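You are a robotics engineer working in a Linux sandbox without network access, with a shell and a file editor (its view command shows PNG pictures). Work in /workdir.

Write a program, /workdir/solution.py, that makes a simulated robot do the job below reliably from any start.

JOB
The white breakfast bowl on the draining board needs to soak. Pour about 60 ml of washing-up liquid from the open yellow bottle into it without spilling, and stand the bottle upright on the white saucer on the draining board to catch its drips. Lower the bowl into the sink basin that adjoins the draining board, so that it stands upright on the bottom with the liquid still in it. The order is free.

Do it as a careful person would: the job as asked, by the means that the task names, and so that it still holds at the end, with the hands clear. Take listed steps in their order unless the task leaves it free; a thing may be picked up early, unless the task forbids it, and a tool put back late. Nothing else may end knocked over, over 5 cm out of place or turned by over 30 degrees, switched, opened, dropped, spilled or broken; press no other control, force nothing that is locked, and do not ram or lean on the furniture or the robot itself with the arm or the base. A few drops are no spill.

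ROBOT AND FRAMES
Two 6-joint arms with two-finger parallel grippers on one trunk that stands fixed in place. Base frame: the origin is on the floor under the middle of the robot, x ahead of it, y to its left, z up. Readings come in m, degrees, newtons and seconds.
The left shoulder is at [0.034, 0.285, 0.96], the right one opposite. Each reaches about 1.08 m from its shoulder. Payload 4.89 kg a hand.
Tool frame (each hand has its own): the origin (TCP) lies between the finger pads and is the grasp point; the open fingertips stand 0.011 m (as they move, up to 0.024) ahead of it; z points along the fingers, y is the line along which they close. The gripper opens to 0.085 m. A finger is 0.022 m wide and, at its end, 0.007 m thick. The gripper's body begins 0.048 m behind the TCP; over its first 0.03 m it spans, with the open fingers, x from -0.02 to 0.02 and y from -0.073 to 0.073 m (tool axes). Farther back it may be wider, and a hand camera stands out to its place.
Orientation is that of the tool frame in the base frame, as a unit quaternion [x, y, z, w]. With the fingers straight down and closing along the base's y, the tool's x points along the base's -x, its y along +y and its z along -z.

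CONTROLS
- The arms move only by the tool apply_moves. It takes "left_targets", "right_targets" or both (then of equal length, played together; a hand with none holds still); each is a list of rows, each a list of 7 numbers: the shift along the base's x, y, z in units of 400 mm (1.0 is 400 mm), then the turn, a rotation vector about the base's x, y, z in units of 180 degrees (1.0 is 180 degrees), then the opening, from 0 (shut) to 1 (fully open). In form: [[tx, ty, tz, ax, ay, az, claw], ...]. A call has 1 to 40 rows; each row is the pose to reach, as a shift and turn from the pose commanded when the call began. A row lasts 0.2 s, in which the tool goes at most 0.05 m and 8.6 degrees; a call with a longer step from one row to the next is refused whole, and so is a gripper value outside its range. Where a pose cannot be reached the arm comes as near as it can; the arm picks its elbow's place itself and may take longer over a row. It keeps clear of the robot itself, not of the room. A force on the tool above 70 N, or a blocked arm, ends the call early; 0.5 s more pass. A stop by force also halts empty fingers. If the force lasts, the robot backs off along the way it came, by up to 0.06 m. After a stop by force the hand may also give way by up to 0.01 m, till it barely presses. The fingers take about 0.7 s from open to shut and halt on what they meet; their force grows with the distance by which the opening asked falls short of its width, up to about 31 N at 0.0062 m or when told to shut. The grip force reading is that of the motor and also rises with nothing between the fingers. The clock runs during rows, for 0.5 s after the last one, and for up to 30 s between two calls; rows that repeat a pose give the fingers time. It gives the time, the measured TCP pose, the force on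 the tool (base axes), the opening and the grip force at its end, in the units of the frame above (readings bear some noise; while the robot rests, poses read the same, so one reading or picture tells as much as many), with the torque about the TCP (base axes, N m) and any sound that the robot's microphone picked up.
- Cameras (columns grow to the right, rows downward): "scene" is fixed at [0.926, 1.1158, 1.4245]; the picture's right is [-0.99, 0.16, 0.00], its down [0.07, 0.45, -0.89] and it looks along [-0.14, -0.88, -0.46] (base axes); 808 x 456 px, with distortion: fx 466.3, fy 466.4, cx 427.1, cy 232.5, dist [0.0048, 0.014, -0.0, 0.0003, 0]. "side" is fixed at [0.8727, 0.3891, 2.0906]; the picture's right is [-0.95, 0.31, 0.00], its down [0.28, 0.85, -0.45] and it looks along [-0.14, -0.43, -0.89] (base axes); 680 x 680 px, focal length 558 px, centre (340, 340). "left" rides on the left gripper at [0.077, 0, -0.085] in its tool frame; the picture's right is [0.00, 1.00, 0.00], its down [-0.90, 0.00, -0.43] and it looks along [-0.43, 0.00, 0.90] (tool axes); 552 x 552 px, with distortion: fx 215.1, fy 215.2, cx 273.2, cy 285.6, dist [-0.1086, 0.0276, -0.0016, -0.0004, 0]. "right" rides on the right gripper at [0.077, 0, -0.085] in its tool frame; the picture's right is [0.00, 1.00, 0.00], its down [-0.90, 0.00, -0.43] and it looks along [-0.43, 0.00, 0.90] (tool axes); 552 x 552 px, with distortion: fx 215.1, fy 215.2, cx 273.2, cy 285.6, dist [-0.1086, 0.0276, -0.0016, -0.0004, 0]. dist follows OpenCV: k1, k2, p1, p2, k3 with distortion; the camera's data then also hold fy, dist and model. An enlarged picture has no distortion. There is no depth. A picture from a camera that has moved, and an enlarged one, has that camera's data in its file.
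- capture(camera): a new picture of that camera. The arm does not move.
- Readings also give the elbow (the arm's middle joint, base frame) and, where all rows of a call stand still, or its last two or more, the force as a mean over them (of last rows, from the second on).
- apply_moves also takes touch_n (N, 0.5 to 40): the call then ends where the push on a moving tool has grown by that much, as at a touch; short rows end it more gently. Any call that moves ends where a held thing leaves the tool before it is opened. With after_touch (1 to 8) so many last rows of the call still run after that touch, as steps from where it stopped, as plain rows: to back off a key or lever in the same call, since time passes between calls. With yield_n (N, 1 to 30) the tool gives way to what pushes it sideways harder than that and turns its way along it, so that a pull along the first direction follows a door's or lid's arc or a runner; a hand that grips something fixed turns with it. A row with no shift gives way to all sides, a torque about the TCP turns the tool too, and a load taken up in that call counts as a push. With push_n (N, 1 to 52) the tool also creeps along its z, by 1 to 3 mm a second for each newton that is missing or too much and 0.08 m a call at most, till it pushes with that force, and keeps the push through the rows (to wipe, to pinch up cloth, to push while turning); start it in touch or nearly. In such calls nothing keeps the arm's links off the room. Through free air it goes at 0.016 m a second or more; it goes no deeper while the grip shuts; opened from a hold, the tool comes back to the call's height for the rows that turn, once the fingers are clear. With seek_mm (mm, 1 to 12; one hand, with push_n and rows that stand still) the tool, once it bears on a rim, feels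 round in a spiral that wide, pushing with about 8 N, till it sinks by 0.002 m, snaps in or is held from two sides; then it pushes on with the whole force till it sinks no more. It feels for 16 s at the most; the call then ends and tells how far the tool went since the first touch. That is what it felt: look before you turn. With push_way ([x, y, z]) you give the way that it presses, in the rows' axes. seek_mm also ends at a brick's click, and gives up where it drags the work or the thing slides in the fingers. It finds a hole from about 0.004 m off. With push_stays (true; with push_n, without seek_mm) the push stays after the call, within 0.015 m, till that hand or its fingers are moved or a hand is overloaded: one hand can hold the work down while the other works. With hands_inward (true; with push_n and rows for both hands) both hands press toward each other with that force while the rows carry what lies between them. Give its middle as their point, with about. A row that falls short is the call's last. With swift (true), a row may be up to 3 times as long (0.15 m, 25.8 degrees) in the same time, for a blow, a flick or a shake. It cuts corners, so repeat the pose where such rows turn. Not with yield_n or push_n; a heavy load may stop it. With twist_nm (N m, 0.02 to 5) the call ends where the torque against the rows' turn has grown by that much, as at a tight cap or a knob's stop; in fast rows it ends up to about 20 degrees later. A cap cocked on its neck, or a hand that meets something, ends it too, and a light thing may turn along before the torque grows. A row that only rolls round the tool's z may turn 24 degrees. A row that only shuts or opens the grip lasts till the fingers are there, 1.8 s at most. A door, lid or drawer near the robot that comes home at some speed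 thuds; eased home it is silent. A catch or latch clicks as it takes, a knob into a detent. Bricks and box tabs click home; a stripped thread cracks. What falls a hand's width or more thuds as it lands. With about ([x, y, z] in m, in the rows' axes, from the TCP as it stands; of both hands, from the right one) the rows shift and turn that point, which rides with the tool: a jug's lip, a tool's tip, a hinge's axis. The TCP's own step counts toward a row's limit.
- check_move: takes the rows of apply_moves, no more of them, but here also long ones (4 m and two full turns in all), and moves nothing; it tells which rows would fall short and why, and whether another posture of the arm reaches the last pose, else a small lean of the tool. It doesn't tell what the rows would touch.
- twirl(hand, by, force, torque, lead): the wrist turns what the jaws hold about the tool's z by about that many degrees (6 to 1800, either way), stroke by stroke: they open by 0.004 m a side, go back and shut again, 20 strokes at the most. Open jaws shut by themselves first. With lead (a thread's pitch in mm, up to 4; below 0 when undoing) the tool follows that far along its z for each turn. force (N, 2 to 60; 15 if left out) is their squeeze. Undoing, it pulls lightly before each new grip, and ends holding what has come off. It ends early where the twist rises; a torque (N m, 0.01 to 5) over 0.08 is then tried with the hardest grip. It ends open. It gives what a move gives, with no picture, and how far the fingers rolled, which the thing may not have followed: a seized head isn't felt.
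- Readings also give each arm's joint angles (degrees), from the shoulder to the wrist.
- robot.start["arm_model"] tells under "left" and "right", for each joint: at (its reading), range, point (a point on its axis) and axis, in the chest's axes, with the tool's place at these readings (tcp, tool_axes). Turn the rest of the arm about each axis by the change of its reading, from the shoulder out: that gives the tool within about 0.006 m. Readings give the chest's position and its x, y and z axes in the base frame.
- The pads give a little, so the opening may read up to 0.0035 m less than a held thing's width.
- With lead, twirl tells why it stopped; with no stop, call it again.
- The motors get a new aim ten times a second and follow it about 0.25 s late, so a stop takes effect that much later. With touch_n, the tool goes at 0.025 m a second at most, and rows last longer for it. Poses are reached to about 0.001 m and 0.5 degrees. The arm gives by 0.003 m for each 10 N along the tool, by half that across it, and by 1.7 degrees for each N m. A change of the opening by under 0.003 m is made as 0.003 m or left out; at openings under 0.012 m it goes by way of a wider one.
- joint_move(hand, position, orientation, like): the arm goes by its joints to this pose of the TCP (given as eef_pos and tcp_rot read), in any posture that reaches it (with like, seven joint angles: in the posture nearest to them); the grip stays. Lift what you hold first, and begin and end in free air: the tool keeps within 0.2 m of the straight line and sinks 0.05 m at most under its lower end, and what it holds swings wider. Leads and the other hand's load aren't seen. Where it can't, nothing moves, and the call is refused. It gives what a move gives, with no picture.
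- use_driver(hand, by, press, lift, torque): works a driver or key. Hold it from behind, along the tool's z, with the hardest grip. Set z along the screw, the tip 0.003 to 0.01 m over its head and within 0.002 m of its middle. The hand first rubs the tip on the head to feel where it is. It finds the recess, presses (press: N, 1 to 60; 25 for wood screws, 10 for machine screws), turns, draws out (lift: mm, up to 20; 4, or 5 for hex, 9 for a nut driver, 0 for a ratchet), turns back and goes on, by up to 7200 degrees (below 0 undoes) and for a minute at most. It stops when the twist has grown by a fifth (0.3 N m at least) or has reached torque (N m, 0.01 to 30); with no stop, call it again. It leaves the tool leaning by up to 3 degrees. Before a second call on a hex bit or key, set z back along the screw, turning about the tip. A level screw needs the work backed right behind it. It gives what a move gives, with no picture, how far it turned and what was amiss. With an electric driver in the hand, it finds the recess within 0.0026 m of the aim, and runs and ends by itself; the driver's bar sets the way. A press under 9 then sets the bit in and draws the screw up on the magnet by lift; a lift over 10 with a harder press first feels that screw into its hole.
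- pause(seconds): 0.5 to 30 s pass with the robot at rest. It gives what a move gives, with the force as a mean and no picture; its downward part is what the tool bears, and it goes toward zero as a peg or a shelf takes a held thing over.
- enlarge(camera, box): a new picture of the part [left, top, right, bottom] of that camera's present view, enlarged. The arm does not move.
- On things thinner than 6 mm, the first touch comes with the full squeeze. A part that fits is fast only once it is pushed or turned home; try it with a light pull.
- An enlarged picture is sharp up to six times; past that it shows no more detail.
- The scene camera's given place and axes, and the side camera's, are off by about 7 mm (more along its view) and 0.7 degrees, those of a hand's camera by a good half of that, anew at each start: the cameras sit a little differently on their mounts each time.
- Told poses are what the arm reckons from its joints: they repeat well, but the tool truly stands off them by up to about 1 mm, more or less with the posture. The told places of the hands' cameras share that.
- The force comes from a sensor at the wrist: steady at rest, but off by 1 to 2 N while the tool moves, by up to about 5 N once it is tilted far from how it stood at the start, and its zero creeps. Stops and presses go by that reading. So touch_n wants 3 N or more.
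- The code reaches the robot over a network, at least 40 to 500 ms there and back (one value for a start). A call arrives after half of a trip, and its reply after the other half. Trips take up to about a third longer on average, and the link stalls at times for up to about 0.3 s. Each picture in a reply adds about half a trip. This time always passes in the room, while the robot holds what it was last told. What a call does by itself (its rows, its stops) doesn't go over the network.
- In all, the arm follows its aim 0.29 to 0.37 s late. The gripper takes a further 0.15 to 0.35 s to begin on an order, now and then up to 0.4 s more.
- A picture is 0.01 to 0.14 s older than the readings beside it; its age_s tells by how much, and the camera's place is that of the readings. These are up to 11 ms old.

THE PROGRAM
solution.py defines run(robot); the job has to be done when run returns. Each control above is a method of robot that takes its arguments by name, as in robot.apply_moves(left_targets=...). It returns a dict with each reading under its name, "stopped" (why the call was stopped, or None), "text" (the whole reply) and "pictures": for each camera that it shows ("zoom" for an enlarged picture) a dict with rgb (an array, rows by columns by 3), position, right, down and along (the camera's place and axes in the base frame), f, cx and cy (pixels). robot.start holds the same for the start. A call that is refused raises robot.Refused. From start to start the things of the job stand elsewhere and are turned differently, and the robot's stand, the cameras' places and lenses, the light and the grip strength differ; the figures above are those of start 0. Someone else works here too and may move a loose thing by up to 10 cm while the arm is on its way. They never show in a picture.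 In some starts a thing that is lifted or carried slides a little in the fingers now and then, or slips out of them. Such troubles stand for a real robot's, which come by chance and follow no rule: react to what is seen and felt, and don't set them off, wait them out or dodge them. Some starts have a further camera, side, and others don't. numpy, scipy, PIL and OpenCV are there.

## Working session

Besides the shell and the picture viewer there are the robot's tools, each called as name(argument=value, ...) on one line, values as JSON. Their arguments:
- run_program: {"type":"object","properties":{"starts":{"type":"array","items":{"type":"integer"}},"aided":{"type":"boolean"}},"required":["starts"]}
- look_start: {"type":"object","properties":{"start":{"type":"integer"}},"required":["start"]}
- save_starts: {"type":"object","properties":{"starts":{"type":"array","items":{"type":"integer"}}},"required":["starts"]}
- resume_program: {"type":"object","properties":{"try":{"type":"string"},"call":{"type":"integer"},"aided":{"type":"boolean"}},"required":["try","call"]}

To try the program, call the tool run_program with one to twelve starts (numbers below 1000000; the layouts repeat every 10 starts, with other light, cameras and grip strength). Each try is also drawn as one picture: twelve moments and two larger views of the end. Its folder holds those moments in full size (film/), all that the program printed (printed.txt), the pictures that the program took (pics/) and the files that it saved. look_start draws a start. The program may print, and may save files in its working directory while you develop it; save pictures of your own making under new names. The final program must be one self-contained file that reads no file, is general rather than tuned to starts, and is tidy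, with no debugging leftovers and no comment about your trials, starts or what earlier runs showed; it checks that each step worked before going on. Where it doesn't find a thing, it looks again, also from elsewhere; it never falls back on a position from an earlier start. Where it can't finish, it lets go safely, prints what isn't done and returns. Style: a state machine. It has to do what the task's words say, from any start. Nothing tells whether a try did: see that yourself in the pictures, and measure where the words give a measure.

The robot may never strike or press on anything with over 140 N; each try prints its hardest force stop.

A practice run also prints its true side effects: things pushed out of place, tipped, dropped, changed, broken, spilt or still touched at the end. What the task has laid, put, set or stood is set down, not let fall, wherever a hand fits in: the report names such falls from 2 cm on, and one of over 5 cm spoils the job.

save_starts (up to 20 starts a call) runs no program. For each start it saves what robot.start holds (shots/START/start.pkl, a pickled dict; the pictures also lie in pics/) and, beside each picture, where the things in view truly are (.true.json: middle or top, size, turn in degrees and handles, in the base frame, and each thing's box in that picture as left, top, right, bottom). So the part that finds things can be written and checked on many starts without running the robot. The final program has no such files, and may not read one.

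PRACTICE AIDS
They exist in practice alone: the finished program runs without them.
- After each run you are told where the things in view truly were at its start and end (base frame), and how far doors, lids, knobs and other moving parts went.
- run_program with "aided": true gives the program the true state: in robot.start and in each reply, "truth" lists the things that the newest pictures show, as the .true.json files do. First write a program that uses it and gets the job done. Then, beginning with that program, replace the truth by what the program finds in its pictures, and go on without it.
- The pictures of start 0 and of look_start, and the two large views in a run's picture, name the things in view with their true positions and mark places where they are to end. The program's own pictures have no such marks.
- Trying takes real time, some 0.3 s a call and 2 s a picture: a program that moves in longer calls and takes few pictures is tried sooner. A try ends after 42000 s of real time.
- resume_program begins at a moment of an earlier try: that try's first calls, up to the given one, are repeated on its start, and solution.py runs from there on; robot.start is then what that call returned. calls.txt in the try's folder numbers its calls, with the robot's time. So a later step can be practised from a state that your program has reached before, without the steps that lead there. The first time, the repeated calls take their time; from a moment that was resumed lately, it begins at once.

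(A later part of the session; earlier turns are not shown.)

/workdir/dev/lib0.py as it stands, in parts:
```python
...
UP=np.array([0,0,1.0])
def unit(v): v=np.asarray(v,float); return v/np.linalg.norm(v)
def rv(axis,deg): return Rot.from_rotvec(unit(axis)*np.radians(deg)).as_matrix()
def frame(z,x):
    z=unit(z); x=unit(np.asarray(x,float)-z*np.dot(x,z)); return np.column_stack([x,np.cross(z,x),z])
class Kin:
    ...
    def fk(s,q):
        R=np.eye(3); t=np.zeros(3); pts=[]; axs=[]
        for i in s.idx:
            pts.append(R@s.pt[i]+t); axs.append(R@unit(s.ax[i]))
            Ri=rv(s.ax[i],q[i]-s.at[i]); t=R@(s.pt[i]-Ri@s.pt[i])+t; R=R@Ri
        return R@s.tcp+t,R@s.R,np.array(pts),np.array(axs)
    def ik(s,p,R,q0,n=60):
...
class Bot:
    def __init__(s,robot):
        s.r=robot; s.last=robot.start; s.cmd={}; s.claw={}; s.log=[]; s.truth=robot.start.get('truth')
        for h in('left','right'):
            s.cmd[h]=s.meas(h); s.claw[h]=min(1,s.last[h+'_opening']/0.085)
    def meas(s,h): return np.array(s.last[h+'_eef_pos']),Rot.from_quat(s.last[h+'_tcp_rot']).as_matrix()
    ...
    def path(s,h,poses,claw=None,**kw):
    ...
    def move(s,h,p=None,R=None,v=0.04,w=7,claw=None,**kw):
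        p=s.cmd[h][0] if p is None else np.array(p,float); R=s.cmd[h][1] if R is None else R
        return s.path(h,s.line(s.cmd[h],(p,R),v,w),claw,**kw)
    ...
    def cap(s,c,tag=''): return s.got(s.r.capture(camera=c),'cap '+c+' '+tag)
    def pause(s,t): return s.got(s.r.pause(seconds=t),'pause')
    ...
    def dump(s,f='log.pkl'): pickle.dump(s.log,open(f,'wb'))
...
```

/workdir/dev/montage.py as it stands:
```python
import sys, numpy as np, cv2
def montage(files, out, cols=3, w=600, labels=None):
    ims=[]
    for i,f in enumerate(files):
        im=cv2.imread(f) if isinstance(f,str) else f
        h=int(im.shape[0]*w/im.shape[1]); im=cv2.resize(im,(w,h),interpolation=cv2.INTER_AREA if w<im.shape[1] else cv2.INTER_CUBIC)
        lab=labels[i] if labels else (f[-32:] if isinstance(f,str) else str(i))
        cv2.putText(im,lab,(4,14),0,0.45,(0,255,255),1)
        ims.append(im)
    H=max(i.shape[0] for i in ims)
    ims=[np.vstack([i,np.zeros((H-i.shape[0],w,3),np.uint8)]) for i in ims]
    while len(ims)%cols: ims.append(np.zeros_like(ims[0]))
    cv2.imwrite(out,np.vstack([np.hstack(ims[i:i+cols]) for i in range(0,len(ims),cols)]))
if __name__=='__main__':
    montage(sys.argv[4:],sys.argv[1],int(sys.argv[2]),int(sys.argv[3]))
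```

run_program(starts=[0], aided=true)

```text
start 0: the program ran to its end; ended at 56 s after 25 calls; force stops 0; side effects: yellow soap is still touched; picture: runs/002_start0/film.png
truly, at the start (base frame, m): washing-up liquid bottle middle [0.928, -0.38, 1.03], turned 13.0 degrees; breakfast bowl middle [0.697, -0.044, 0.913], turned -72.0 degrees; saucer middle [0.983, -0.074, 0.888], turned -105.0 degrees; right sink bowl top [0.885, 0.365, 0.56], turned -90.0 degrees
truly, at the end (base frame, m): washing-up liquid bottle middle [0.928, -0.38, 1.09], turned 13.0 degrees; breakfast bowl middle [0.697, -0.044, 0.913], turned -72.0 degrees; saucer middle [0.983, -0.074, 0.888], turned -105.0 degrees; right sink bowl top [0.885, 0.365, 0.56], turned -90.0 degrees; washing-up liquid bottle cap middle [1.0, -0.35, 0.893], turned -90.0 degrees
gles: [11.0, 1.4, 0.0, 83.6, 85.1, 90.0, 11.0]
left_elbow: [0.0689, 0.4109, 1.3851]
right_eef_pos: [0.928, -0.3805, 1.0797]
right_tcp_rot: [0.707, 0.016, 0.707, -0.016]
right_ft_force: [2.4, 2.3, -7.5]
right_ft_torque: [-0.05, -0.38, -0.3]
right_opening: 0.0732
right_gripper_force: 30.4
right_joint angles: [-9.7, 34.7, 0.0, 74.5, 19.2, -77.7, -0.1]
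right_elbow: [0.3, -0.454, 1.3091]
right joints allow a turn about the tool's z of: [170.0, -170.0]
chest position: [0.0001, -0.0003, 0.96]
chest axes: [[1.0, 0.0, -0.0002], [0.0, 1.0, 0.0001], [0.0002, -0.0001, 1.0]] [{'name': 'washing-up liquid bottle', 'centre': [0.928, -0.38, 1.089], 'size': [0.078, 0.078, 0.298], 'yaw': 13.0, 'tilt': 2, 'foot_top_z': [0.939, 1.24]}, {'name': 'breakfast bowl', 'centre': [0.697, -0.044, 0.913], 'size': [0.136, 0.129, 0.064], 'yaw': -72.0, 'tilt': 2, 'foot_top_z': [0.878, 0.948]}, {'name': 'saucer', 'centre': [0.983, -0.074, 0.888], 'size': [0.136, 0.136, 0.016], 'yaw': -105.0, 'tilt': 0, 'foot_top_z': [0.88, 0.896]}, {'name': 'right sink bowl', 'top': [0.885, 0.365, 0.56], 'size': [0.54, 0.43], 'yaw': -90.0}, {'name': 'washing-up liquid bottle cap', 'centre': [1.0, -0.35, 0.893], 'size': [0.034, 0.034, 0.026], 'yaw': -90.0, 'tilt': 0, 'foot_top_z': [0.88, 0.906]}]
held 31.8 [2.3, 2.3, -7.6] [-0.05, -0.4, -0.3] 0.0732
held 34.5 [2.4, 2.3, -7.6] [-0.05, -0.4, -0.28] 0.0732
held 37.3 [2.3, 2.2, -7.9] [-0.04, -0.44, -0.28] 0.0732
held 40.1 [2.2, 2.5, -8.0] [-0.04, -0.45, -0.33] 0.0732
held 42.9 [2.3, 2.3, -8.0] [-0.05, -0.45, -0.3] 0.0732
held 45.6 [2.2, 2.3, -8.0] [-0.05, -0.44, -0.29] 0.0732
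held 48.4 [2.2, 2.3, -8.1] [-0.04, -0.47, -0.3] 0.0732
held 51.1 [2.0, 2.2, -7.9] [-0.04, -0.45, -0.29] 0.0732
time_s: 54.7
left_eef_pos: [0.6976, 0.156, 1.1631]
left_tcp_rot: [-0.689, 0.704, -0.152, -0.083]
left_ft_force: [-0.6, 1.1, 1.0]
left_ft_torque: [-0.09, -0.05, 0.02]
left_opening: 0.0852
left_gripper_force: 0.1
left_joint angles: [4.7, 18.8, 0.0, 68.8, 94.9, 71.4, 94.7]
left_elbow: [0.1961, 0.4019, 1.362]
right_eef_pos: [0.9281, -0.3804, 1.0798]
right_tcp_rot: [0.707, 0.016, 0.707, -0.015]
right_ft_force: [2.1, 2.6, -7.6]
right_ft_torque: [-0.05, -0.41, -0.34]
right_opening: 0.0732
right_gripper_force: 31.2
right_joint angles: [-9.7, 34.7, 0.0, 74.5, 19.2, -77.7, -0.1]
right_elbow: [0.3, -0.454, 1.3091]
left joints allow a turn about the tool's z of: [270.0, -80.0]
chest position: [0.0002, -0.0002, 0.96]
chest axes: [[1.0, 0.0, -0.0002], [0.0, 1.0, 0.0001], [0.0002, -0.0001, 1.0]]
```

```bash
cd /workdir; ls -R runs/002_start0 | head -80; cat runs/002_start0/calls.txt | cut -c1-200; grep -v -E "^(left_|chest|right_(eef|tcp|elbow))" runs/002_start0/printed.txt | cut -c1-260 | head -70
```

```text
runs/002_start0:
calls.txt
film
film.png
log.pkl
pics
printed.txt
solution.py

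runs/002_start0/film:
00_0s.png
01_5s.png
02_12s.png
03_19s.png
04_25s.png
05_32s.png
06_37s.png
07_43s.png
08_48s.png
09_55s.png
10_55s.png
11_56s.png

runs/002_start0/pics:
000_left.json
000_left.png
000_right.json
000_right.png
000_scene.json
000_scene.png
000_side.json
000_side.png
009_right.json
009_right.png
012_right.json
012_right.png
032_left.json
032_left.png
033_scene.json
033_scene.png
034_side.json
034_side.png
1 2.7 s pause
2 5.5 s pause
3 8.2 s pause
4 12.3 s joint_move
5 14.5 s apply_moves
6 16.2 s apply_moves
7 16.5 s capture
8 18.8 s apply_moves
9 19.1 s capture
10 22.0 s pause
11 24.7 s pause
12 27.0 s apply_moves
13 29.0 s apply_moves
14 31.8 s pause
15 34.5 s pause
16 37.3 s pause
17 40.1 s pause
18 42.9 s pause
19 45.6 s pause
20 48.4 s pause
21 51.1 s pause
22 54.7 s apply_moves
23 55.0 s capture
24 55.4 s capture
25 55.8 s capture
dict_keys(['stopped', 'text', 'time_s', 'left_eef_pos', 'left_tcp_rot', 'left_ft_force', 'left_ft_torque', 'left_opening', 'left_gripper_force', 'left_joint angles', 'left_elbow', 'right_eef_pos', 'right_tcp_rot', 'right_ft_force', 'right_ft_torque', 'right_op
[{'name': 'washing-up liquid bottle', 'centre': [0.928, -0.38, 1.03], 'size': [0.078, 0.078, 0.298], 'yaw': 13.0, 'tilt': 1, 'foot_top_z': [0.879, 1.18]}, {'name': 'breakfast bowl', 'centre': [0.697, -0.044, 0.913], 'size': [0.136, 0.129, 0.064], 'yaw': -72.0,
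2.7 [0.1, -0.3, -0.1] [0.0, 0.0, 0.1] [0.0, -0.01, 0.0]
5.5 [-0.2, 0.0, -0.5] [0.2, 0.0, 0.0] [-0.01, 0.03, 0.0]
8.2 [0.0, -0.2, -0.1] [0.1, 0.2, 0.0] [-0.03, 0.02, 0.0]
time_s: 8.2
right_ft_force: [0.1, 0.2, 0.0]
right_mean force: [0.15, -0.04, 0.02]
right_ft_torque: [-0.03, 0.02, 0.0]
right_opening: 0.0852
right_gripper_force: 0.0
right_joint angles: [-52.1, -14.7, 0.0, 87.9, 73.1, 90.0, -52.1]
[-31.2503 -23.3276   0.     120.6913   7.3566 -58.7386  -0.0019] 3.611637655651224e-07
time_s: 12.3
right_ft_force: [1.2, 2.3, -2.2]
right_ft_torque: [-0.05, -0.44, -0.29]
right_opening: 0.0852
right_gripper_force: 0.0
right_joint angles: [-31.5, -23.3, 0.0, 120.6, 7.4, -58.2, 0.1]
time_s: 14.5
right_ft_force: [2.1, 2.3, -2.6]
right_ft_torque: [-0.03, -0.48, -0.28]
right_opening: 0.0852
right_gripper_force: 0.0
right_joint angles: [-15.6, 9.9, 0.0, 112.2, 32.0, -71.8, 0.0]
right joints allow a turn about the tool's z of: [170.0, -170.0]
[1.8, 3.3, -2.6]
empty 22.0 [1.8, 3.0, -2.4] [-0.05, -0.45, -0.39]
empty 24.7 [1.8, 3.0, -2.6] [-0.04, -0.48, -0.38]
time_s: 27.0
right_ft_force: [1.2, 3.3, -2.3]
right_mean force: [1.3, 3.16, -2.24]
right_ft_torque: [-0.06, -0.48, -0.37]
right_opening: 0.0732
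right_gripper_force: 30.4
right_joint angles: [-9.7, 38.0, 0.0, 78.6, 26.6, -77.7, -0.1]
right joints allow a turn about the tool's z of: [170.0, -170.0]
time_s: 29.0
right_ft_force: [2.4, 2.3, -7.5]
right_ft_torque: [-0.05, -0.38, -0.3]
right_opening: 0.0732
right_gripper_force: 30.4
right_joint angles: [-9.7, 34.7, 0.0, 74.5, 19.2, -77.7, -0.1]
right joints allow a turn about the tool's z of: [170.0, -170.0]
held 31.8 [2.3, 2.3, -7.6] [-0.05, -0.4, -0.3] 0.0732
held 34.5 [2.4, 2.3, -7.6] [-0.05, -0.4, -0.28] 0.0732
held 37.3 [2.3, 2.2, -7.9] [-0.04, -0.44, -0.28] 0.0732
held 40.1 [2.2, 2.5, -8.0] [-0.04, -0.45, -0.33] 0.0732
held 42.9 [2.3, 2.3, -8.0] [-0.05, -0.45, -0.3] 0.0732
held 45.6 [2.2, 2.3, -8.0] [-0.05, -0.44, -0.29] 0.0732
held 48.4 [2.2, 2.3, -8.1] [-0.04, -0.47, -0.3] 0.0732
held 51.1 [2.0, 2.2, -7.9] [-0.04, -0.45, -0.29] 0.0732
time_s: 54.7
right_ft_force: [2.1, 2.6, -7.6]
right_ft_torque: [-0.05, -0.41, -0.34]
right_opening: 0.0732
right_gripper_force: 31.2
right_joint angles: [-9.7, 34.7, 0.0, 74.5, 19.2, -77.7, -0.1]
left joints allow a turn about the tool's z of: [270.0, -80.0]
```

View /workdir/runs/002_start0/film.png

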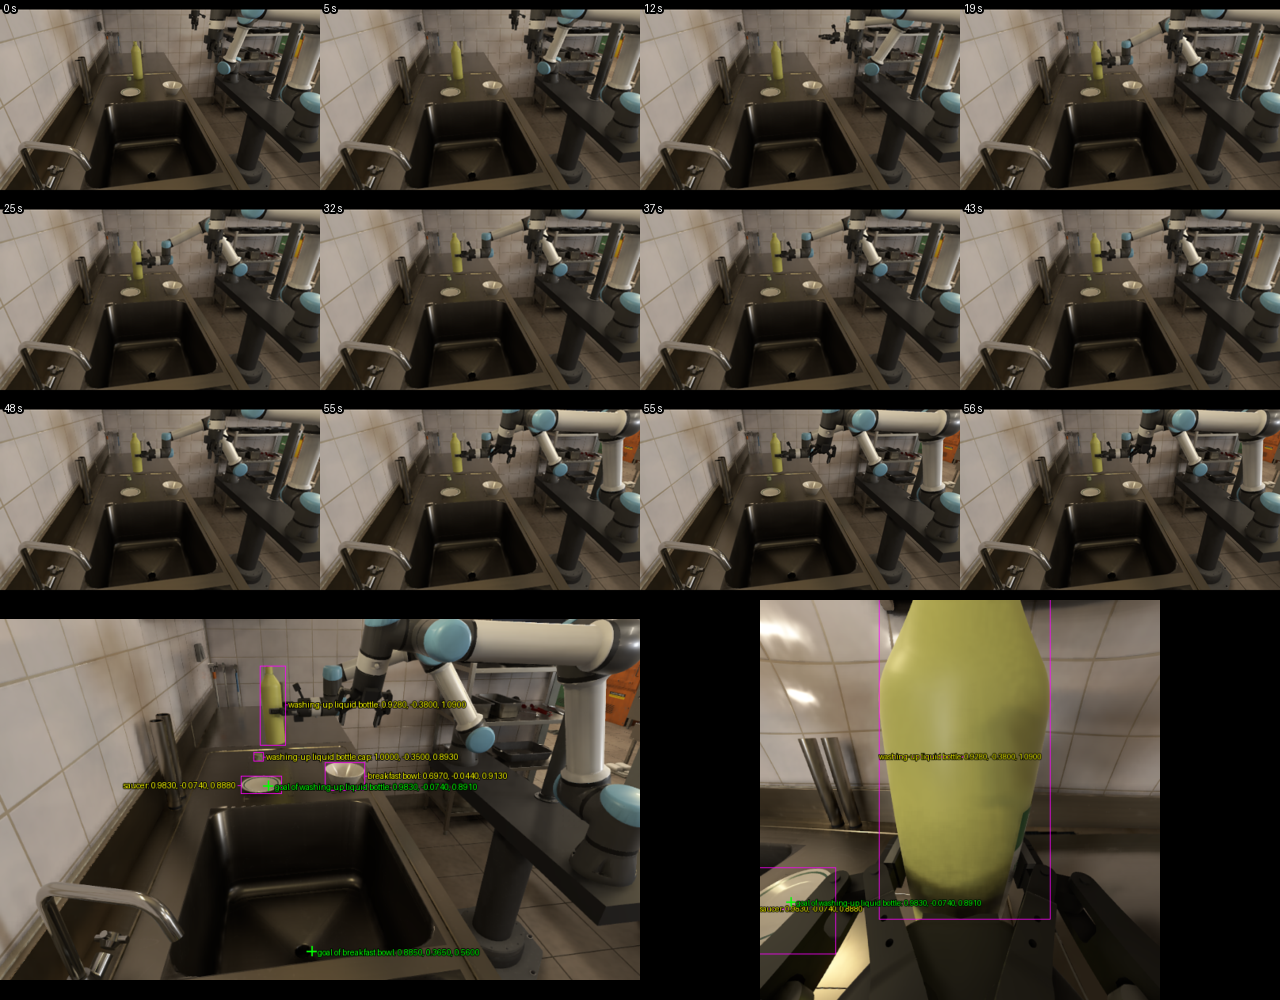

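```bash
cd /workdir && python3 - <<'E'
import pickle
L=pickle.load(open('runs/002_start0/log.pkl','rb'))
for t,r in L:
    print(t,r.get('time_s'),r.get('left_mean force'),r.get('right_mean force'),list(r.get('pictures',{}).keys()))
print(L[6][1].keys()); print(L[6][1]['text'])
print(L[0][1].keys())
E
python3 dev/montage.py view/a.png 3 552 runs/002_start0/pics/{009_right,012_right,032_left}.png
```

```text
pause 2.7 [-0.09, -0.13, -0.09] [0.08, -0.02, -0.08] []
pause 5.5 [-0.08, -0.17, -0.14] [0.14, -0.04, -0.01] []
pause 8.2 [-0.07, -0.18, -0.16] [0.15, -0.04, 0.02] []
jmove 12.3 None None []
move 14.5 None None []
move 16.2 None None []
cap right  None None None ['right']
move 18.8 None None []
cap right  None None None ['right']
pause 22.0 [-0.58, -0.8, -0.38] [1.77, 3.05, -2.52] []
pause 24.7 [-0.57, -0.79, -0.37] [1.78, 3.06, -2.56] []
move 27.0 [-0.6, -0.79, -0.39] [1.3, 3.16, -2.24] []
move 29.0 None None []
pause 31.8 [-0.49, -0.73, -0.27] [2.22, 2.37, -7.83] []
pause 34.5 [-0.48, -0.73, -0.25] [2.24, 2.33, -7.82] []
pause 37.3 [-0.52, -0.74, -0.28] [2.2, 2.33, -7.88] []
pause 40.1 [-0.54, -0.71, -0.25] [2.19, 2.29, -7.92] []
pause 42.9 [-0.5, -0.73, -0.26] [2.2, 2.29, -7.96] []
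pause 45.6 [-0.52, -0.71, -0.24] [2.22, 2.3, -8.01] []
pause 48.4 [-0.51, -0.71, -0.22] [2.22, 2.26, -8.03] []
pause 51.1 [-0.49, -0.71, -0.2] [2.2, 2.27, -8.0] []
move 54.7 None None []
cap left  None None None ['left']
cap scene  None None None ['scene']
cap side  None None None ['side']
dict_keys(['stopped', 'text', 'taken', 'truth', 'pictures'])
taken
dict_keys(['stopped', 'text', 'time_s', 'left_eef_pos', 'left_tcp_rot', 'left_ft_force', 'left_mean force', 'left_ft_torque', 'left_opening', 'left_gripper_force', 'left_joint angles', 'left_elbow', 'right_eef_pos', 'right_tcp_rot', 'right_ft_force', 'right_mean force', 'right_ft_torque', 'right_opening', 'right_gripper_force', 'right_joint angles', 'right_elbow', 'chest position', 'chest axes', 'truth', 'pictures'])
```

View /workdir/view/a.png

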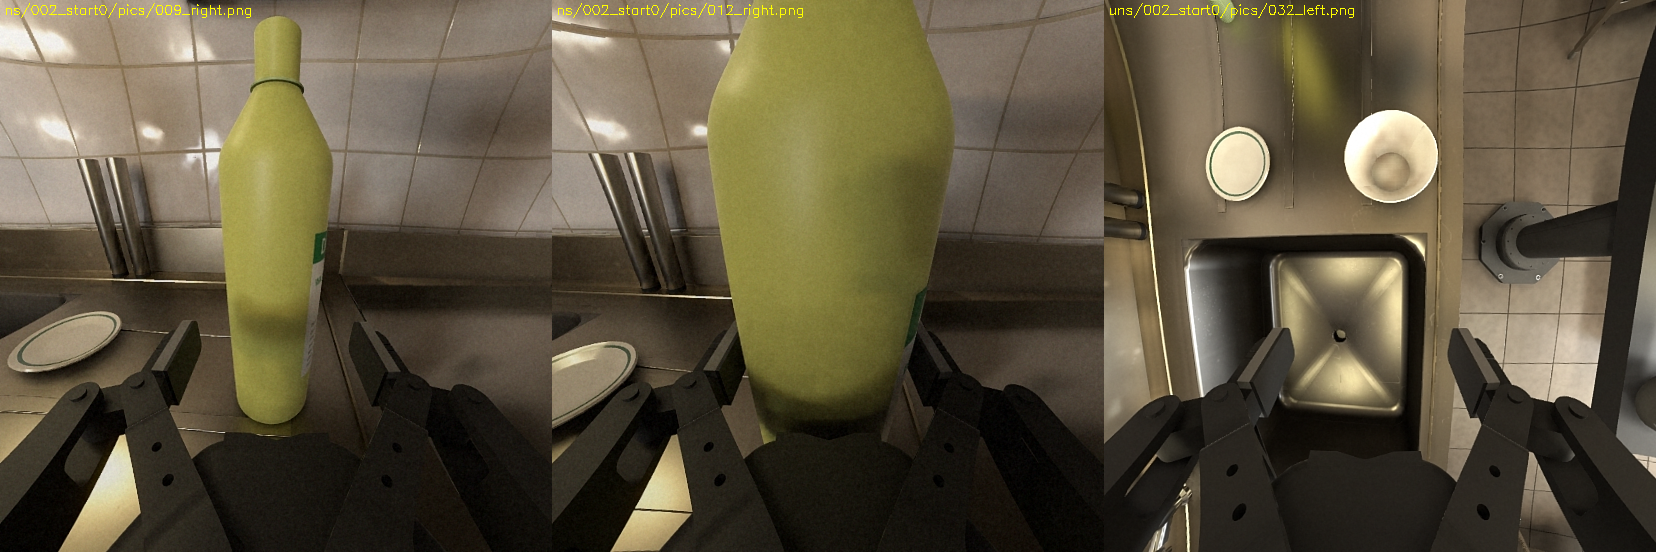

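```bash
cd /workdir && cat > dev/e2.py <<'E'
def run(robot):
    b=Bot(robot); b.pause(0.5); b=Bot2(b)
    try:
        bw=np.array([0.697,-0.044,0.913]); 
        zl=unit([0.0,-0.15,-1]); RL=frame(zl,[0,-1,0])
        cam=bw+[0,0.09,0.22]
        along=unit(bw+[0,0.03,0]-cam)
        # camera on the far side, so that the picture's top looks at the bottle
        RL=rv([1,0,0],-25.5-14)@frame([0,0,-1],[0,-1,0])
        cam=bw+[0,0.12,0.22]
        pL=cam-RL@np.array([0.077,0,-0.085])
        RL=frame([0,0.1,-1],[0,1,0]); 
        RL=rv([1,0,0],-25)@frame([0,0,-1],[0,-1,0]); pL=bw+[0,0.17,0.24]-RL@np.array([0.077,0,-0.085])
        b.move('left',pL,RL); b.cap('left')
        R0=frame([1,0,0],UP)
        lipT=np.array([0.159,0,0])
        def pose(th,lip):
            R=rv([-1,0,0],th)@R0
            return lip-R@lipT,R
        tgt=bw+[0,-0.015,0]
        b.move('right',[0.697,-0.22,1.1],R0,v=0.025)
        poses=[]
        for th in np.arange(4,77,4.0):
            z=max(0.995,0.88+0.03+0.298*np.cos(np.radians(th))+0.039*np.sin(np.radians(th)))
            y=-0.22+(tgt[1]+0.22)*np.sin(np.radians(th))/np.sin(np.radians(76))
            poses.append(pose(th,np.array([tgt[0],y,max(z,1.26-th/76*0.24)])))
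        b.path('right',poses); b.cap('left'); b.cap('scene')
        for th in np.arange(77,93,1.0):
            r=b.path('right',[pose(th,np.array([tgt[0],tgt[1],max(0.995,1.02-(th-76)*0.005)]))]*4)
            print(th,r['time_s'],r['right_mean force'],r['right_ft_torque'],[l for l in r['text'].split('\n') if not l.startswith(('left','right','chest','time'))])
            b.cap('left')
            if th>=88: break
        b.cap('scene'); b.cap('side')
        print(b.truth)
    finally:
        b.dump()
def Bot2(b):
    for h in ('left','right'): b.cmd[h]=b.meas(h)
    b.claw={'left':1,'right':0}
    return b
E
sed -i "s/s.cmd\[h\]=s.meas(h); s.claw\[h\]=min(1,s.last\[h+'_opening'\]\/0.085)/if h+'_eef_pos' in s.last: s.cmd[h]=s.meas(h); s.claw[h]=min(1,s.last[h+'_opening']\/0.085)/" dev/lib0.py
cat dev/lib0.py dev/e2.py > solution.py
```

```text
(no output)
```

resume_program(try="runs/002_start0", call=22, aided=true)

```text
start 0: the program ran to its end; ended at 94 s after 33 calls; force stops 0; side effects: yellow soap tipped; yellow soap is still touched; picture: runs/003_start0/film.png
truly, at the start (base frame, m): washing-up liquid bottle middle [0.928, -0.38, 1.03], turned 13.0 degrees; breakfast bowl middle [0.697, -0.044, 0.913], turned -72.0 degrees; saucer middle [0.983, -0.074, 0.888], turned -105.0 degrees; right sink bowl top [0.885, 0.365, 0.56], turned -90.0 degrees
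truly, at the end (base frame, m): washing-up liquid bottle middle [0.697, -0.208, 0.99], turned -1.0 degrees; breakfast bowl middle [0.697, -0.044, 0.913], turned -72.0 degrees; saucer middle [0.983, -0.074, 0.888], turned -105.0 degrees; right sink bowl top [0.885, 0.365, 0.56], turned -90.0 degrees; washing-up liquid bottle cap middle [1.0, -0.35, 0.893], turned -90.0 degrees
77.0 68.8 [2.1, 2.4, -8.28] [0.2, -0.51, -0.31] []
78.0 71.0 [2.01, 2.22, -7.82] [0.2, -0.42, -0.26] []
79.0 73.1 [2.55, 1.94, -7.92] [0.19, -0.41, -0.19] []
80.0 75.3 [2.48, 2.31, -8.37] [0.19, -0.56, -0.29] []
81.0 77.5 [2.55, 2.44, -8.1] [0.17, -0.49, -0.33] []
82.0 79.7 [2.38, 2.49, -8.15] [0.16, -0.45, -0.3] []
83.0 81.8 [2.34, 2.45, -8.49] [0.13, -0.55, -0.32] []
84.0 84.0 [2.3, 2.48, -8.87] [0.12, -0.55, -0.32] []
85.0 86.2 [2.2, 2.23, -8.13] [0.1, -0.47, -0.3] []
86.0 88.3 [2.37, 2.66, -8.14] [0.1, -0.49, -0.33] []
87.0 90.5 [1.73, 2.15, -8.46] [0.07, -0.53, -0.24] []
88.0 92.7 [2.2, 2.67, -8.23] [0.09, -0.47, -0.34] []
[{'name': 'washing-up liquid bottle', 'centre': [0.697, -0.208, 0.99], 'size': [0.078, 0.078, 0.298], 'yaw': -1.0, 'tilt': 87, 'foot_top_z': [0.937, 1.042]}, {'name': 'breakfast bowl', 'centre': [0.697, -0.044, 0.913], 'size': [0.136, 0.129, 0.064], 'yaw': -72.0, 'tilt': 2, 'foot_top_z': [0.878, 0.948]}, {'name': 'saucer', 'centre': [0.983, -0.074, 0.888], 'size': [0.136, 0.136, 0.016], 'yaw': -105.0, 'tilt': 0, 'foot_top_z': [0.88, 0.896]}, {'name': 'right sink bowl', 'top': [0.885, 0.365, 0.56], 'size': [0.54, 0.43], 'yaw': -90.0}, {'name': 'washing-up liquid bottle cap', 'centre': [1.0, -0.35, 0.893], 'size': [0.034, 0.034, 0.026], 'yaw': -90.0, 'tilt': 0, 'foot_top_z': [0.88, 0.906]}]
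```

```bash
cd /workdir; ls runs/003_start0/pics | grep png | tr '\n' ' '; python3 - <<'E'
import glob,sys; sys.path.insert(0,'dev')
from montage import montage
f=sorted(glob.glob('runs/003_start0/pics/*_left.png')); g=sorted(glob.glob('runs/003_start0/pics/*_s*.png'))
montage(f[1:3]+f[-4:]+g[-2:],'view/a.png',4,480)
E
```

```text
035_left.png 039_left.png 041_scene.png 043_left.png 045_left.png 048_left.png 050_left.png 052_left.png 055_left.png 057_left.png 059_left.png 062_left.png 064_left.png 066_left.png 069_left.png 070_scene.png 071_side.png 
```

View /workdir/view/a.png

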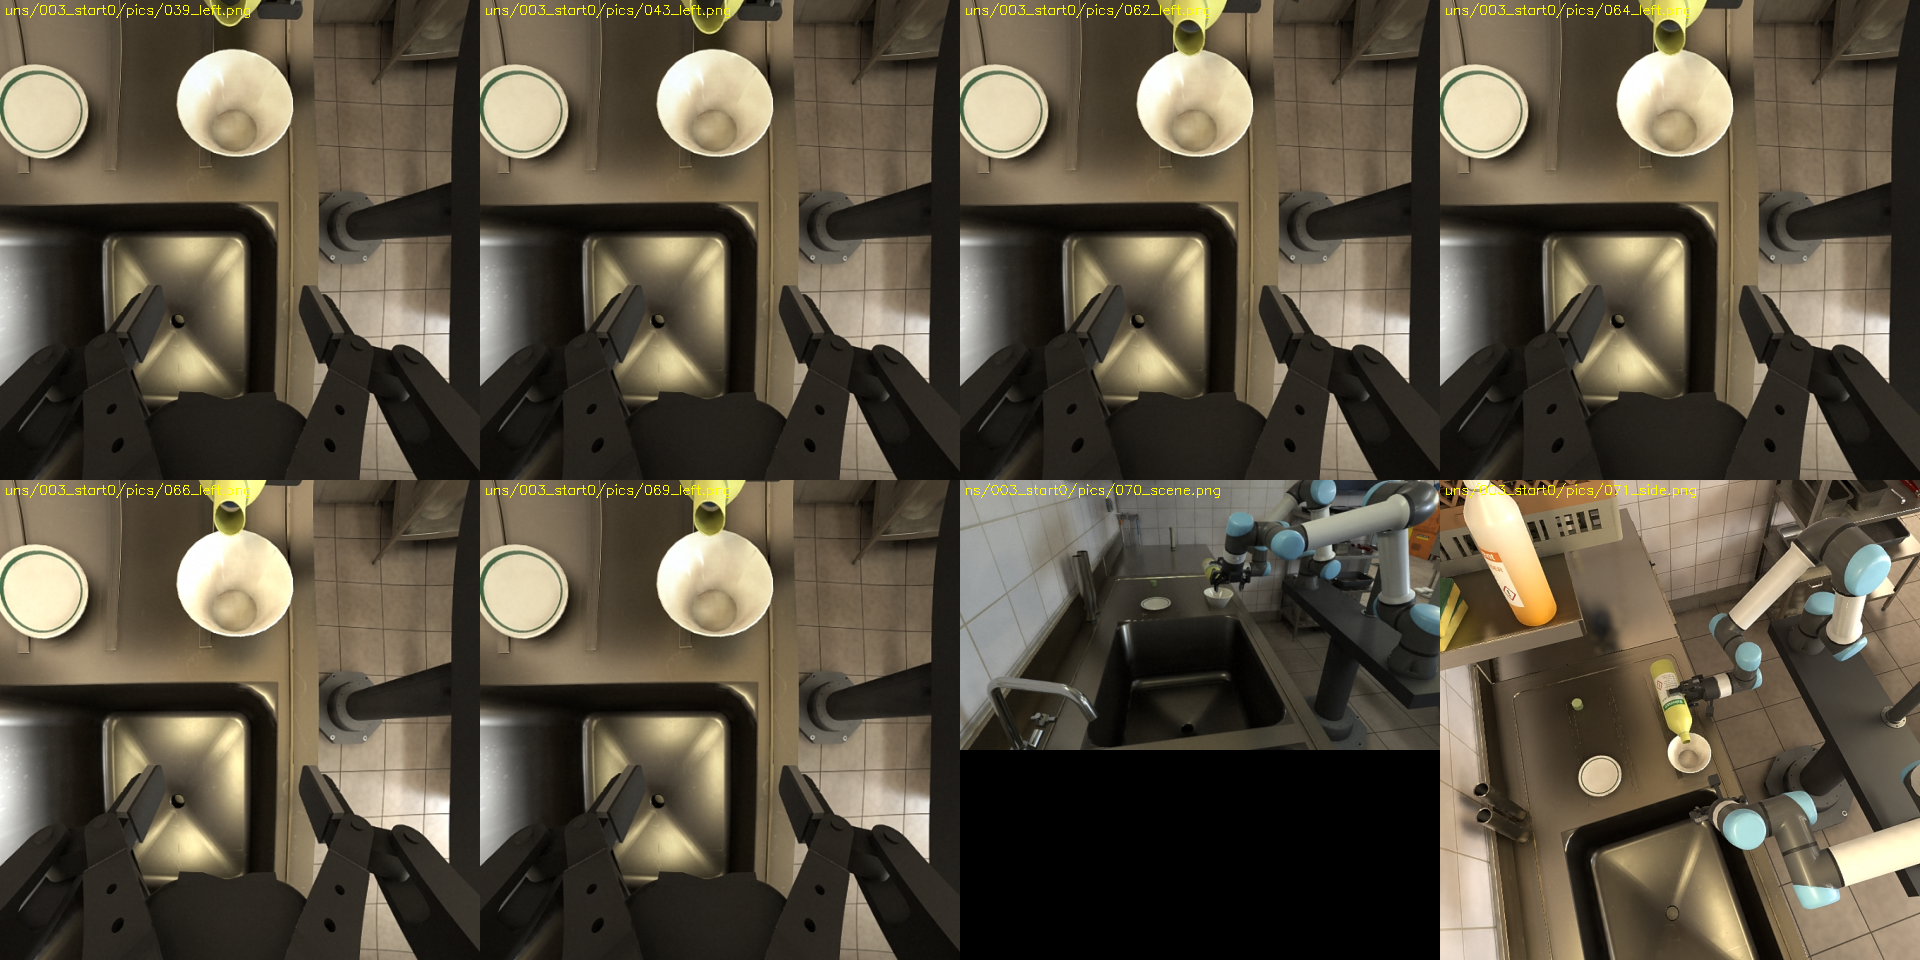

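```bash
cd /workdir && tail -5 runs/003_start0/calls.txt; cat > dev/e3.py <<'E'
def run(robot):
    b=Bot(robot); b.pause(0.5); b=Bot2(b)
    try:
        bw=np.array([0.697,-0.044,0.913]); 
        RL=rv([1,0,0],-35)@frame([0,0,-1],[0,-1,0]); pL=bw+[0,0.08,0.22]-RL@np.array([0.077,0,-0.085])
        b.move('left',pL,RL); b.cap('left')
        R0=frame([1,0,0],UP)
        lipT=np.array([0.159,0,0])
        def pose(th,lip):
            R=rv([-1,0,0],th)@R0
            return lip-R@lipT,R
        tgt=bw+[0,-0.015,0]
        for th in np.arange(89,97,1.0):
            r=b.path('right',[pose(th,np.array([tgt[0],tgt[1],0.995]))]*2)
            r=b.pause(1)
            print(th,r['time_s'],r['right_mean force'],r['right_ft_torque'],[l for l in r['text'].split('\n') if not l.startswith(('left','right','chest','time'))])
            t=time.time(); b.cap('left'); print(time.time()-t)
        print(b.truth)
    finally:
        b.dump()
def Bot2(b):
    for h in ('left','right'): b.cmd[h]=b.meas(h)
    b.claw={'left':1,'right':0}
    return b
E
cat dev/lib0.py dev/e3.py > solution.py
```

```text
51 90.8 s capture
52 92.7 s apply_moves
53 93.0 s capture
54 93.4 s capture
55 93.8 s capture
```

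resume_program(try="runs/003_start0", call=52, aided=true)

```text
start 0: the program ran to its end; ended at 125 s after 27 calls; force stops 0; side effects: yellow soap tipped; yellow soap is still touched; picture: runs/004_start0/film.png
truly, at the start (base frame, m): washing-up liquid bottle middle [0.928, -0.38, 1.03], turned 13.0 degrees; breakfast bowl middle [0.697, -0.044, 0.913], turned -72.0 degrees; saucer middle [0.983, -0.074, 0.888], turned -105.0 degrees; right sink bowl top [0.885, 0.365, 0.56], turned -90.0 degrees
truly, at the end (base frame, m): washing-up liquid bottle middle [0.697, -0.208, 1.011], turned -2.0 degrees; breakfast bowl middle [0.697, -0.044, 0.913], turned -72.0 degrees; saucer middle [0.983, -0.074, 0.888], turned -105.0 degrees; right sink bowl top [0.885, 0.365, 0.56], turned -90.0 degrees; washing-up liquid bottle cap middle [1.0, -0.35, 0.893], turned -90.0 degrees
89.0 99.1 [2.31, 1.98, -7.57] [0.08, -0.42, -0.26] []
1.8193204402923584
90.0 102.8 [2.19, 1.53, -8.91] [0.09, -0.63, -0.18] []
2.197563886642456
91.0 106.3 [2.13, 2.38, -8.06] [0.08, -0.44, -0.33] []
2.4450111389160156
92.0 109.8 [2.46, 2.28, -8.62] [0.1, -0.52, -0.29] []
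2.0543525218963623
93.0 113.4 [1.93, 2.68, -8.19] [-0.02, -0.5, -0.35] []
37.76909613609314
94.0 117.0 [1.9, 2.59, -7.44] [-0.06, -0.5, -0.33] []
31.058268070220947
95.0 120.5 [2.39, 2.33, -7.57] [-0.08, -0.61, -0.32] []
34.804152965545654
96.0 124.0 [2.36, 2.55, -6.44] [-0.1, -0.51, -0.35] []
31.29368829727173
[{'name': 'washing-up liquid bottle', 'centre': [0.697, -0.208, 1.011], 'size': [0.078, 0.078, 0.298], 'yaw': -2.0, 'tilt': 95, 'foot_top_z': [0.952, 1.07]}, {'name': 'breakfast bowl', 'centre': [0.697, -0.044, 0.913], 'size': [0.136, 0.129, 0.064], 'yaw': -72.0, 'tilt': 2, 'foot_top_z': [0.878, 0.948]}, {'name': 'saucer', 'centre': [0.983, -0.074, 0.888], 'size': [0.136, 0.136, 0.016], 'yaw': -105.0, 'tilt': 0, 'foot_top_z': [0.88, 0.896]}, {'name': 'right sink bowl', 'top': [0.885, 0.365, 0.56], 'size': [0.54, 0.43], 'yaw': -90.0}, {'name': 'washing-up liquid bottle cap', 'centre': [1.0, -0.35, 0.893], 'size': [0.034, 0.034, 0.026], 'yaw': -90.0, 'tilt': 0, 'foot_top_z': [0.88, 0.906]}]
```

```bash
cd /workdir; ls runs; ls runs/004_start0/pics | grep png | tr '\n' ' '; python3 - <<'E'
import glob,sys; sys.path.insert(0,'dev')
from montage import montage
f=sorted(glob.glob('runs/004_start0/pics/*_left.png'))
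import cv2
montage([cv2.imread(x)[60:380,110:430] for x in f[-8:]],'view/a.png',4,480,labels=[x[-14:] for x in f[-8:]])
E
```

```text
002_start0
003_start0
004_start0
072_left.png 076_left.png 080_left.png 084_left.png 087_left.png 091_left.png 094_left.png 098_left.png 101_left.png 
```

View /workdir/view/a.png

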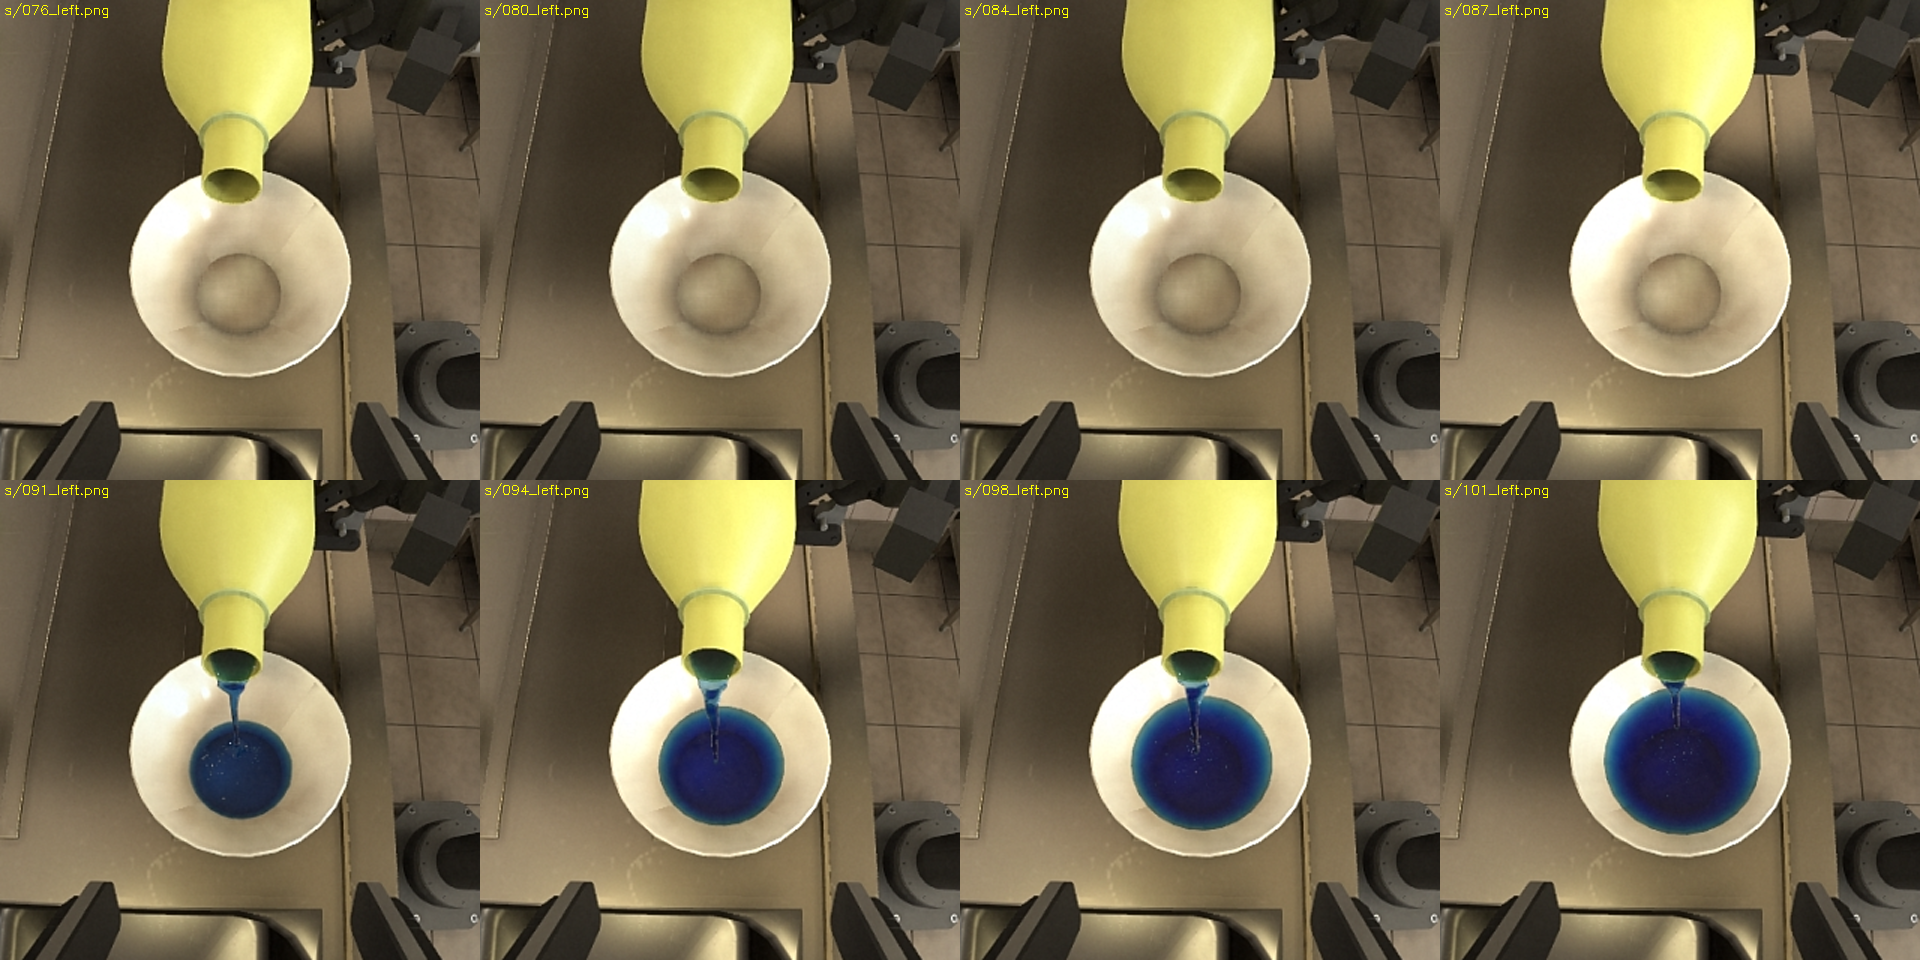

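```bash
cd /workdir
cat > dev/t_sink.py <<'E'
exec(open('dev/lib0.py').read())
s=pickle.load(open('shots/0/start.pkl','rb'))
K=Kin(s,'left')
def caps(q):
    p,R,pts,axs=K.fk(q); z=R[:,2]
    w1=pts[3]; w2=pts[4]; w3=p-0.242*z; lat=unit(w2-w1); d5=unit(w3-w2)
    el=pts[2]; el=el+lat*np.dot(w1-el,lat)
    cam=p+R@[0.077,0,-0.1]
    return dict(fore=(el,w1,0.04),w1=(w1-0.02*lat,w1+0.12*lat,0.042),w2=(w2-0.01*d5,w2+0.11*d5,0.042),w3=(w3-0.02*z,w3+0.15*z,0.045),
       grip=(p-0.06*z-0.04*R[:,1],p-0.06*z+0.04*R[:,1],0.025),cam=(cam,cam,0.035))
def dist(X,cy):
    inside=np.minimum(np.minimum(X[:,0]-0.65,1.13-X[:,0]),0.29-np.abs(X[:,1]-cy))
    up=X[:,2]-0.88
    d=np.where(inside>0,np.where(up>0,np.hypot(inside,up),inside),up)
    return np.where(X[:,0]<0.585,np.hypot(0.585-X[:,0],np.maximum(up,0)),d)
def clear(q,cy):
    return {k:dist(a+np.linspace(0,1,25)[:,None]*(b-a),cy).min()-r for k,(a,b,r) in caps(q).items()}
def grasp(c,phi,tilt,sgn):
    o=np.array([np.cos(phi),np.sin(phi),0]); z=-o*np.sin(tilt)-UP*np.cos(tilt)
    return c+o*0.061+UP*0.056,frame(z,sgn*np.cross(UP,o))
if __name__=='__main__':
  for cy in (0.365,):
   for tilt in (30,22):
    for name,q0 in (('plain',[0,50,0,60,90,90,0]),('flip',[0,50,0,60,-40,-90,0])):
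      res=[]
      for phi in range(0,360,20):
        best=None
        for x in np.arange(0.76,1.02,0.02):
          for dy in (-0.12,0,0.12):
            for sgn in (1,):
                p,R=grasp(np.array([x,cy+dy,0.56]),np.radians(phi),np.radians(tilt),sgn)
                K.rng[6]=[-720,720]
                q,e=K.ik(p,R,q0,40)
                if e>1e-3 or np.sign(q[5])!=np.sign(q0[5]): continue
                c=clear(q,cy); m=min(c.values())
                if best is None or m>best[0]: best=(round(m,3),min(c,key=c.get),phi,round(x,2),dy,q.round(0))
        if best and best[0]>0.0: print(cy,tilt,name,*best)
E
time python3 dev/t_sink.py
```

```text
0.365 30 plain 0.026 fore 0 0.76 0 [ -5.  82.   0.  29.  81.  93. -94.]
0.365 30 plain 0.029 fore 20 0.76 0 [ -9.  79.   0.  35.  85.  85. -81.]
0.365 30 plain 0.03 fore 40 0.78 -0.12 [ -5.  77.   0.  41.  93.  73. -59.]
0.365 30 plain 0.022 fore 60 0.82 -0.12 [ -8.  76.   0.  46. 102.  67. -42.]
0.365 30 plain 0.01 fore 80 0.88 -0.12 [ -9.  77.   0.  46. 112.  62. -22.]
0.365 30 plain 0.009 fore 280 0.86 0 [   7.   79.    0.   42.  111.  119. -161.]
0.365 30 plain 0.021 fore 300 0.8 0 [   5.   77.    0.   43.  102.  114. -141.]
0.365 30 plain 0.029 fore 320 0.76 0 [   3.   77.    0.   43.   95.  108. -124.]
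0.365 30 plain 0.028 fore 340 0.76 0 [  -1.   81.    0.   32.   85.  100. -108.]
0.365 30 flip 0.009 fore 120 0.82 -0.12 [ -10.   79.    0.   42.  -48.  -62. -157.]
0.365 30 flip 0.024 fore 140 0.88 -0.12 [  -6.   78.    0.   40.  -40.  -69. -132.]
0.365 30 flip 0.031 fore 160 0.92 -0.12 [  -2.   79.    0.   36.  -37.  -79. -109.]
0.365 30 flip 0.033 w3 180 0.92 0 [ -7.  75.   0.  44. -31. -87. -96.]
0.365 30 flip 0.032 fore 200 0.92 0 [ -1.  79.   0.  35. -36. -99. -74.]
0.365 30 flip 0.029 fore 220 0.88 0.12 [  -7.   77.    0.   41.  -36. -106.  -61.]
0.365 30 flip 0.021 fore 240 0.82 0.12 [  -4.   78.    0.   41.  -43. -115.  -37.]
0.365 30 flip 0.006 fore 260 0.76 0.12 [  -2.   81.    0.   38.  -55. -119.  -13.]
0.365 22 plain 0.037 fore 0 0.76 0 [ -5.  75.   0.  45.  98.  92. -95.]
0.365 22 plain 0.037 fore 20 0.76 -0.12 [ -1.  74.   0.  46. 100.  83. -72.]
0.365 22 plain 0.032 fore 40 0.8 -0.12 [ -4.  76.   0.  43. 101.  77. -56.]
0.365 22 plain 0.026 fore 60 0.84 -0.12 [ -6.  76.   0.  45. 107.  72. -38.]
0.365 22 plain 0.017 fore 80 0.9 -0.12 [ -7.  78.   0.  41. 113.  69. -18.]
0.365 22 plain 0.007 fore 100 0.94 -0.12 [ -7.  77.   0.  46. 124.  68.   3.]
0.365 22 plain 0.007 fore 260 0.92 0 [  5.  78.   0.  44. 124. 112. 174.]
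0.365 22 plain 0.017 fore 280 0.86 0 [   5.   76.    0.   47.  117.  111. -164.]
0.365 22 plain 0.025 fore 300 0.82 0 [   4.   76.    0.   45.  108.  108. -144.]
0.365 22 plain 0.032 fore 320 0.78 0 [   1.   74.    0.   47.  104.  104. -127.]
0.365 22 plain 0.036 fore 340 0.76 0 [  -2.   74.    0.   47.  100.   98. -110.]
0.365 22 flip 0.016 fore 120 0.82 -0.12 [  -8.   81.    0.   35.  -55.  -70. -156.]
0.365 22 flip 0.027 fore 140 0.86 -0.12 [  -5.   79.    0.   36.  -48.  -75. -133.]
0.365 22 flip 0.034 fore 160 0.88 -0.12 [  -1.   78.    0.   38.  -43.  -82. -110.]
0.365 22 flip 0.034 fore 180 0.9 0 [ -7.  78.   0.  37. -43. -88. -96.]
0.365 22 flip 0.035 fore 200 0.88 0 [ -2.  78.   0.  39. -42. -97. -74.]
0.365 22 flip 0.031 fore 220 0.86 0.12 [  -9.   78.    0.   39.  -44. -101.  -60.]
0.365 22 flip 0.023 fore 240 0.82 0.12 [  -6.   80.    0.   36.  -51. -108.  -38.]
0.365 22 flip 0.015 fore 260 0.76 0.12 [  -4.   80.    0.   38.  -56. -111.  -15.]
real	0m21.407s
user	0m20.918s
sys	0m0.113s
```

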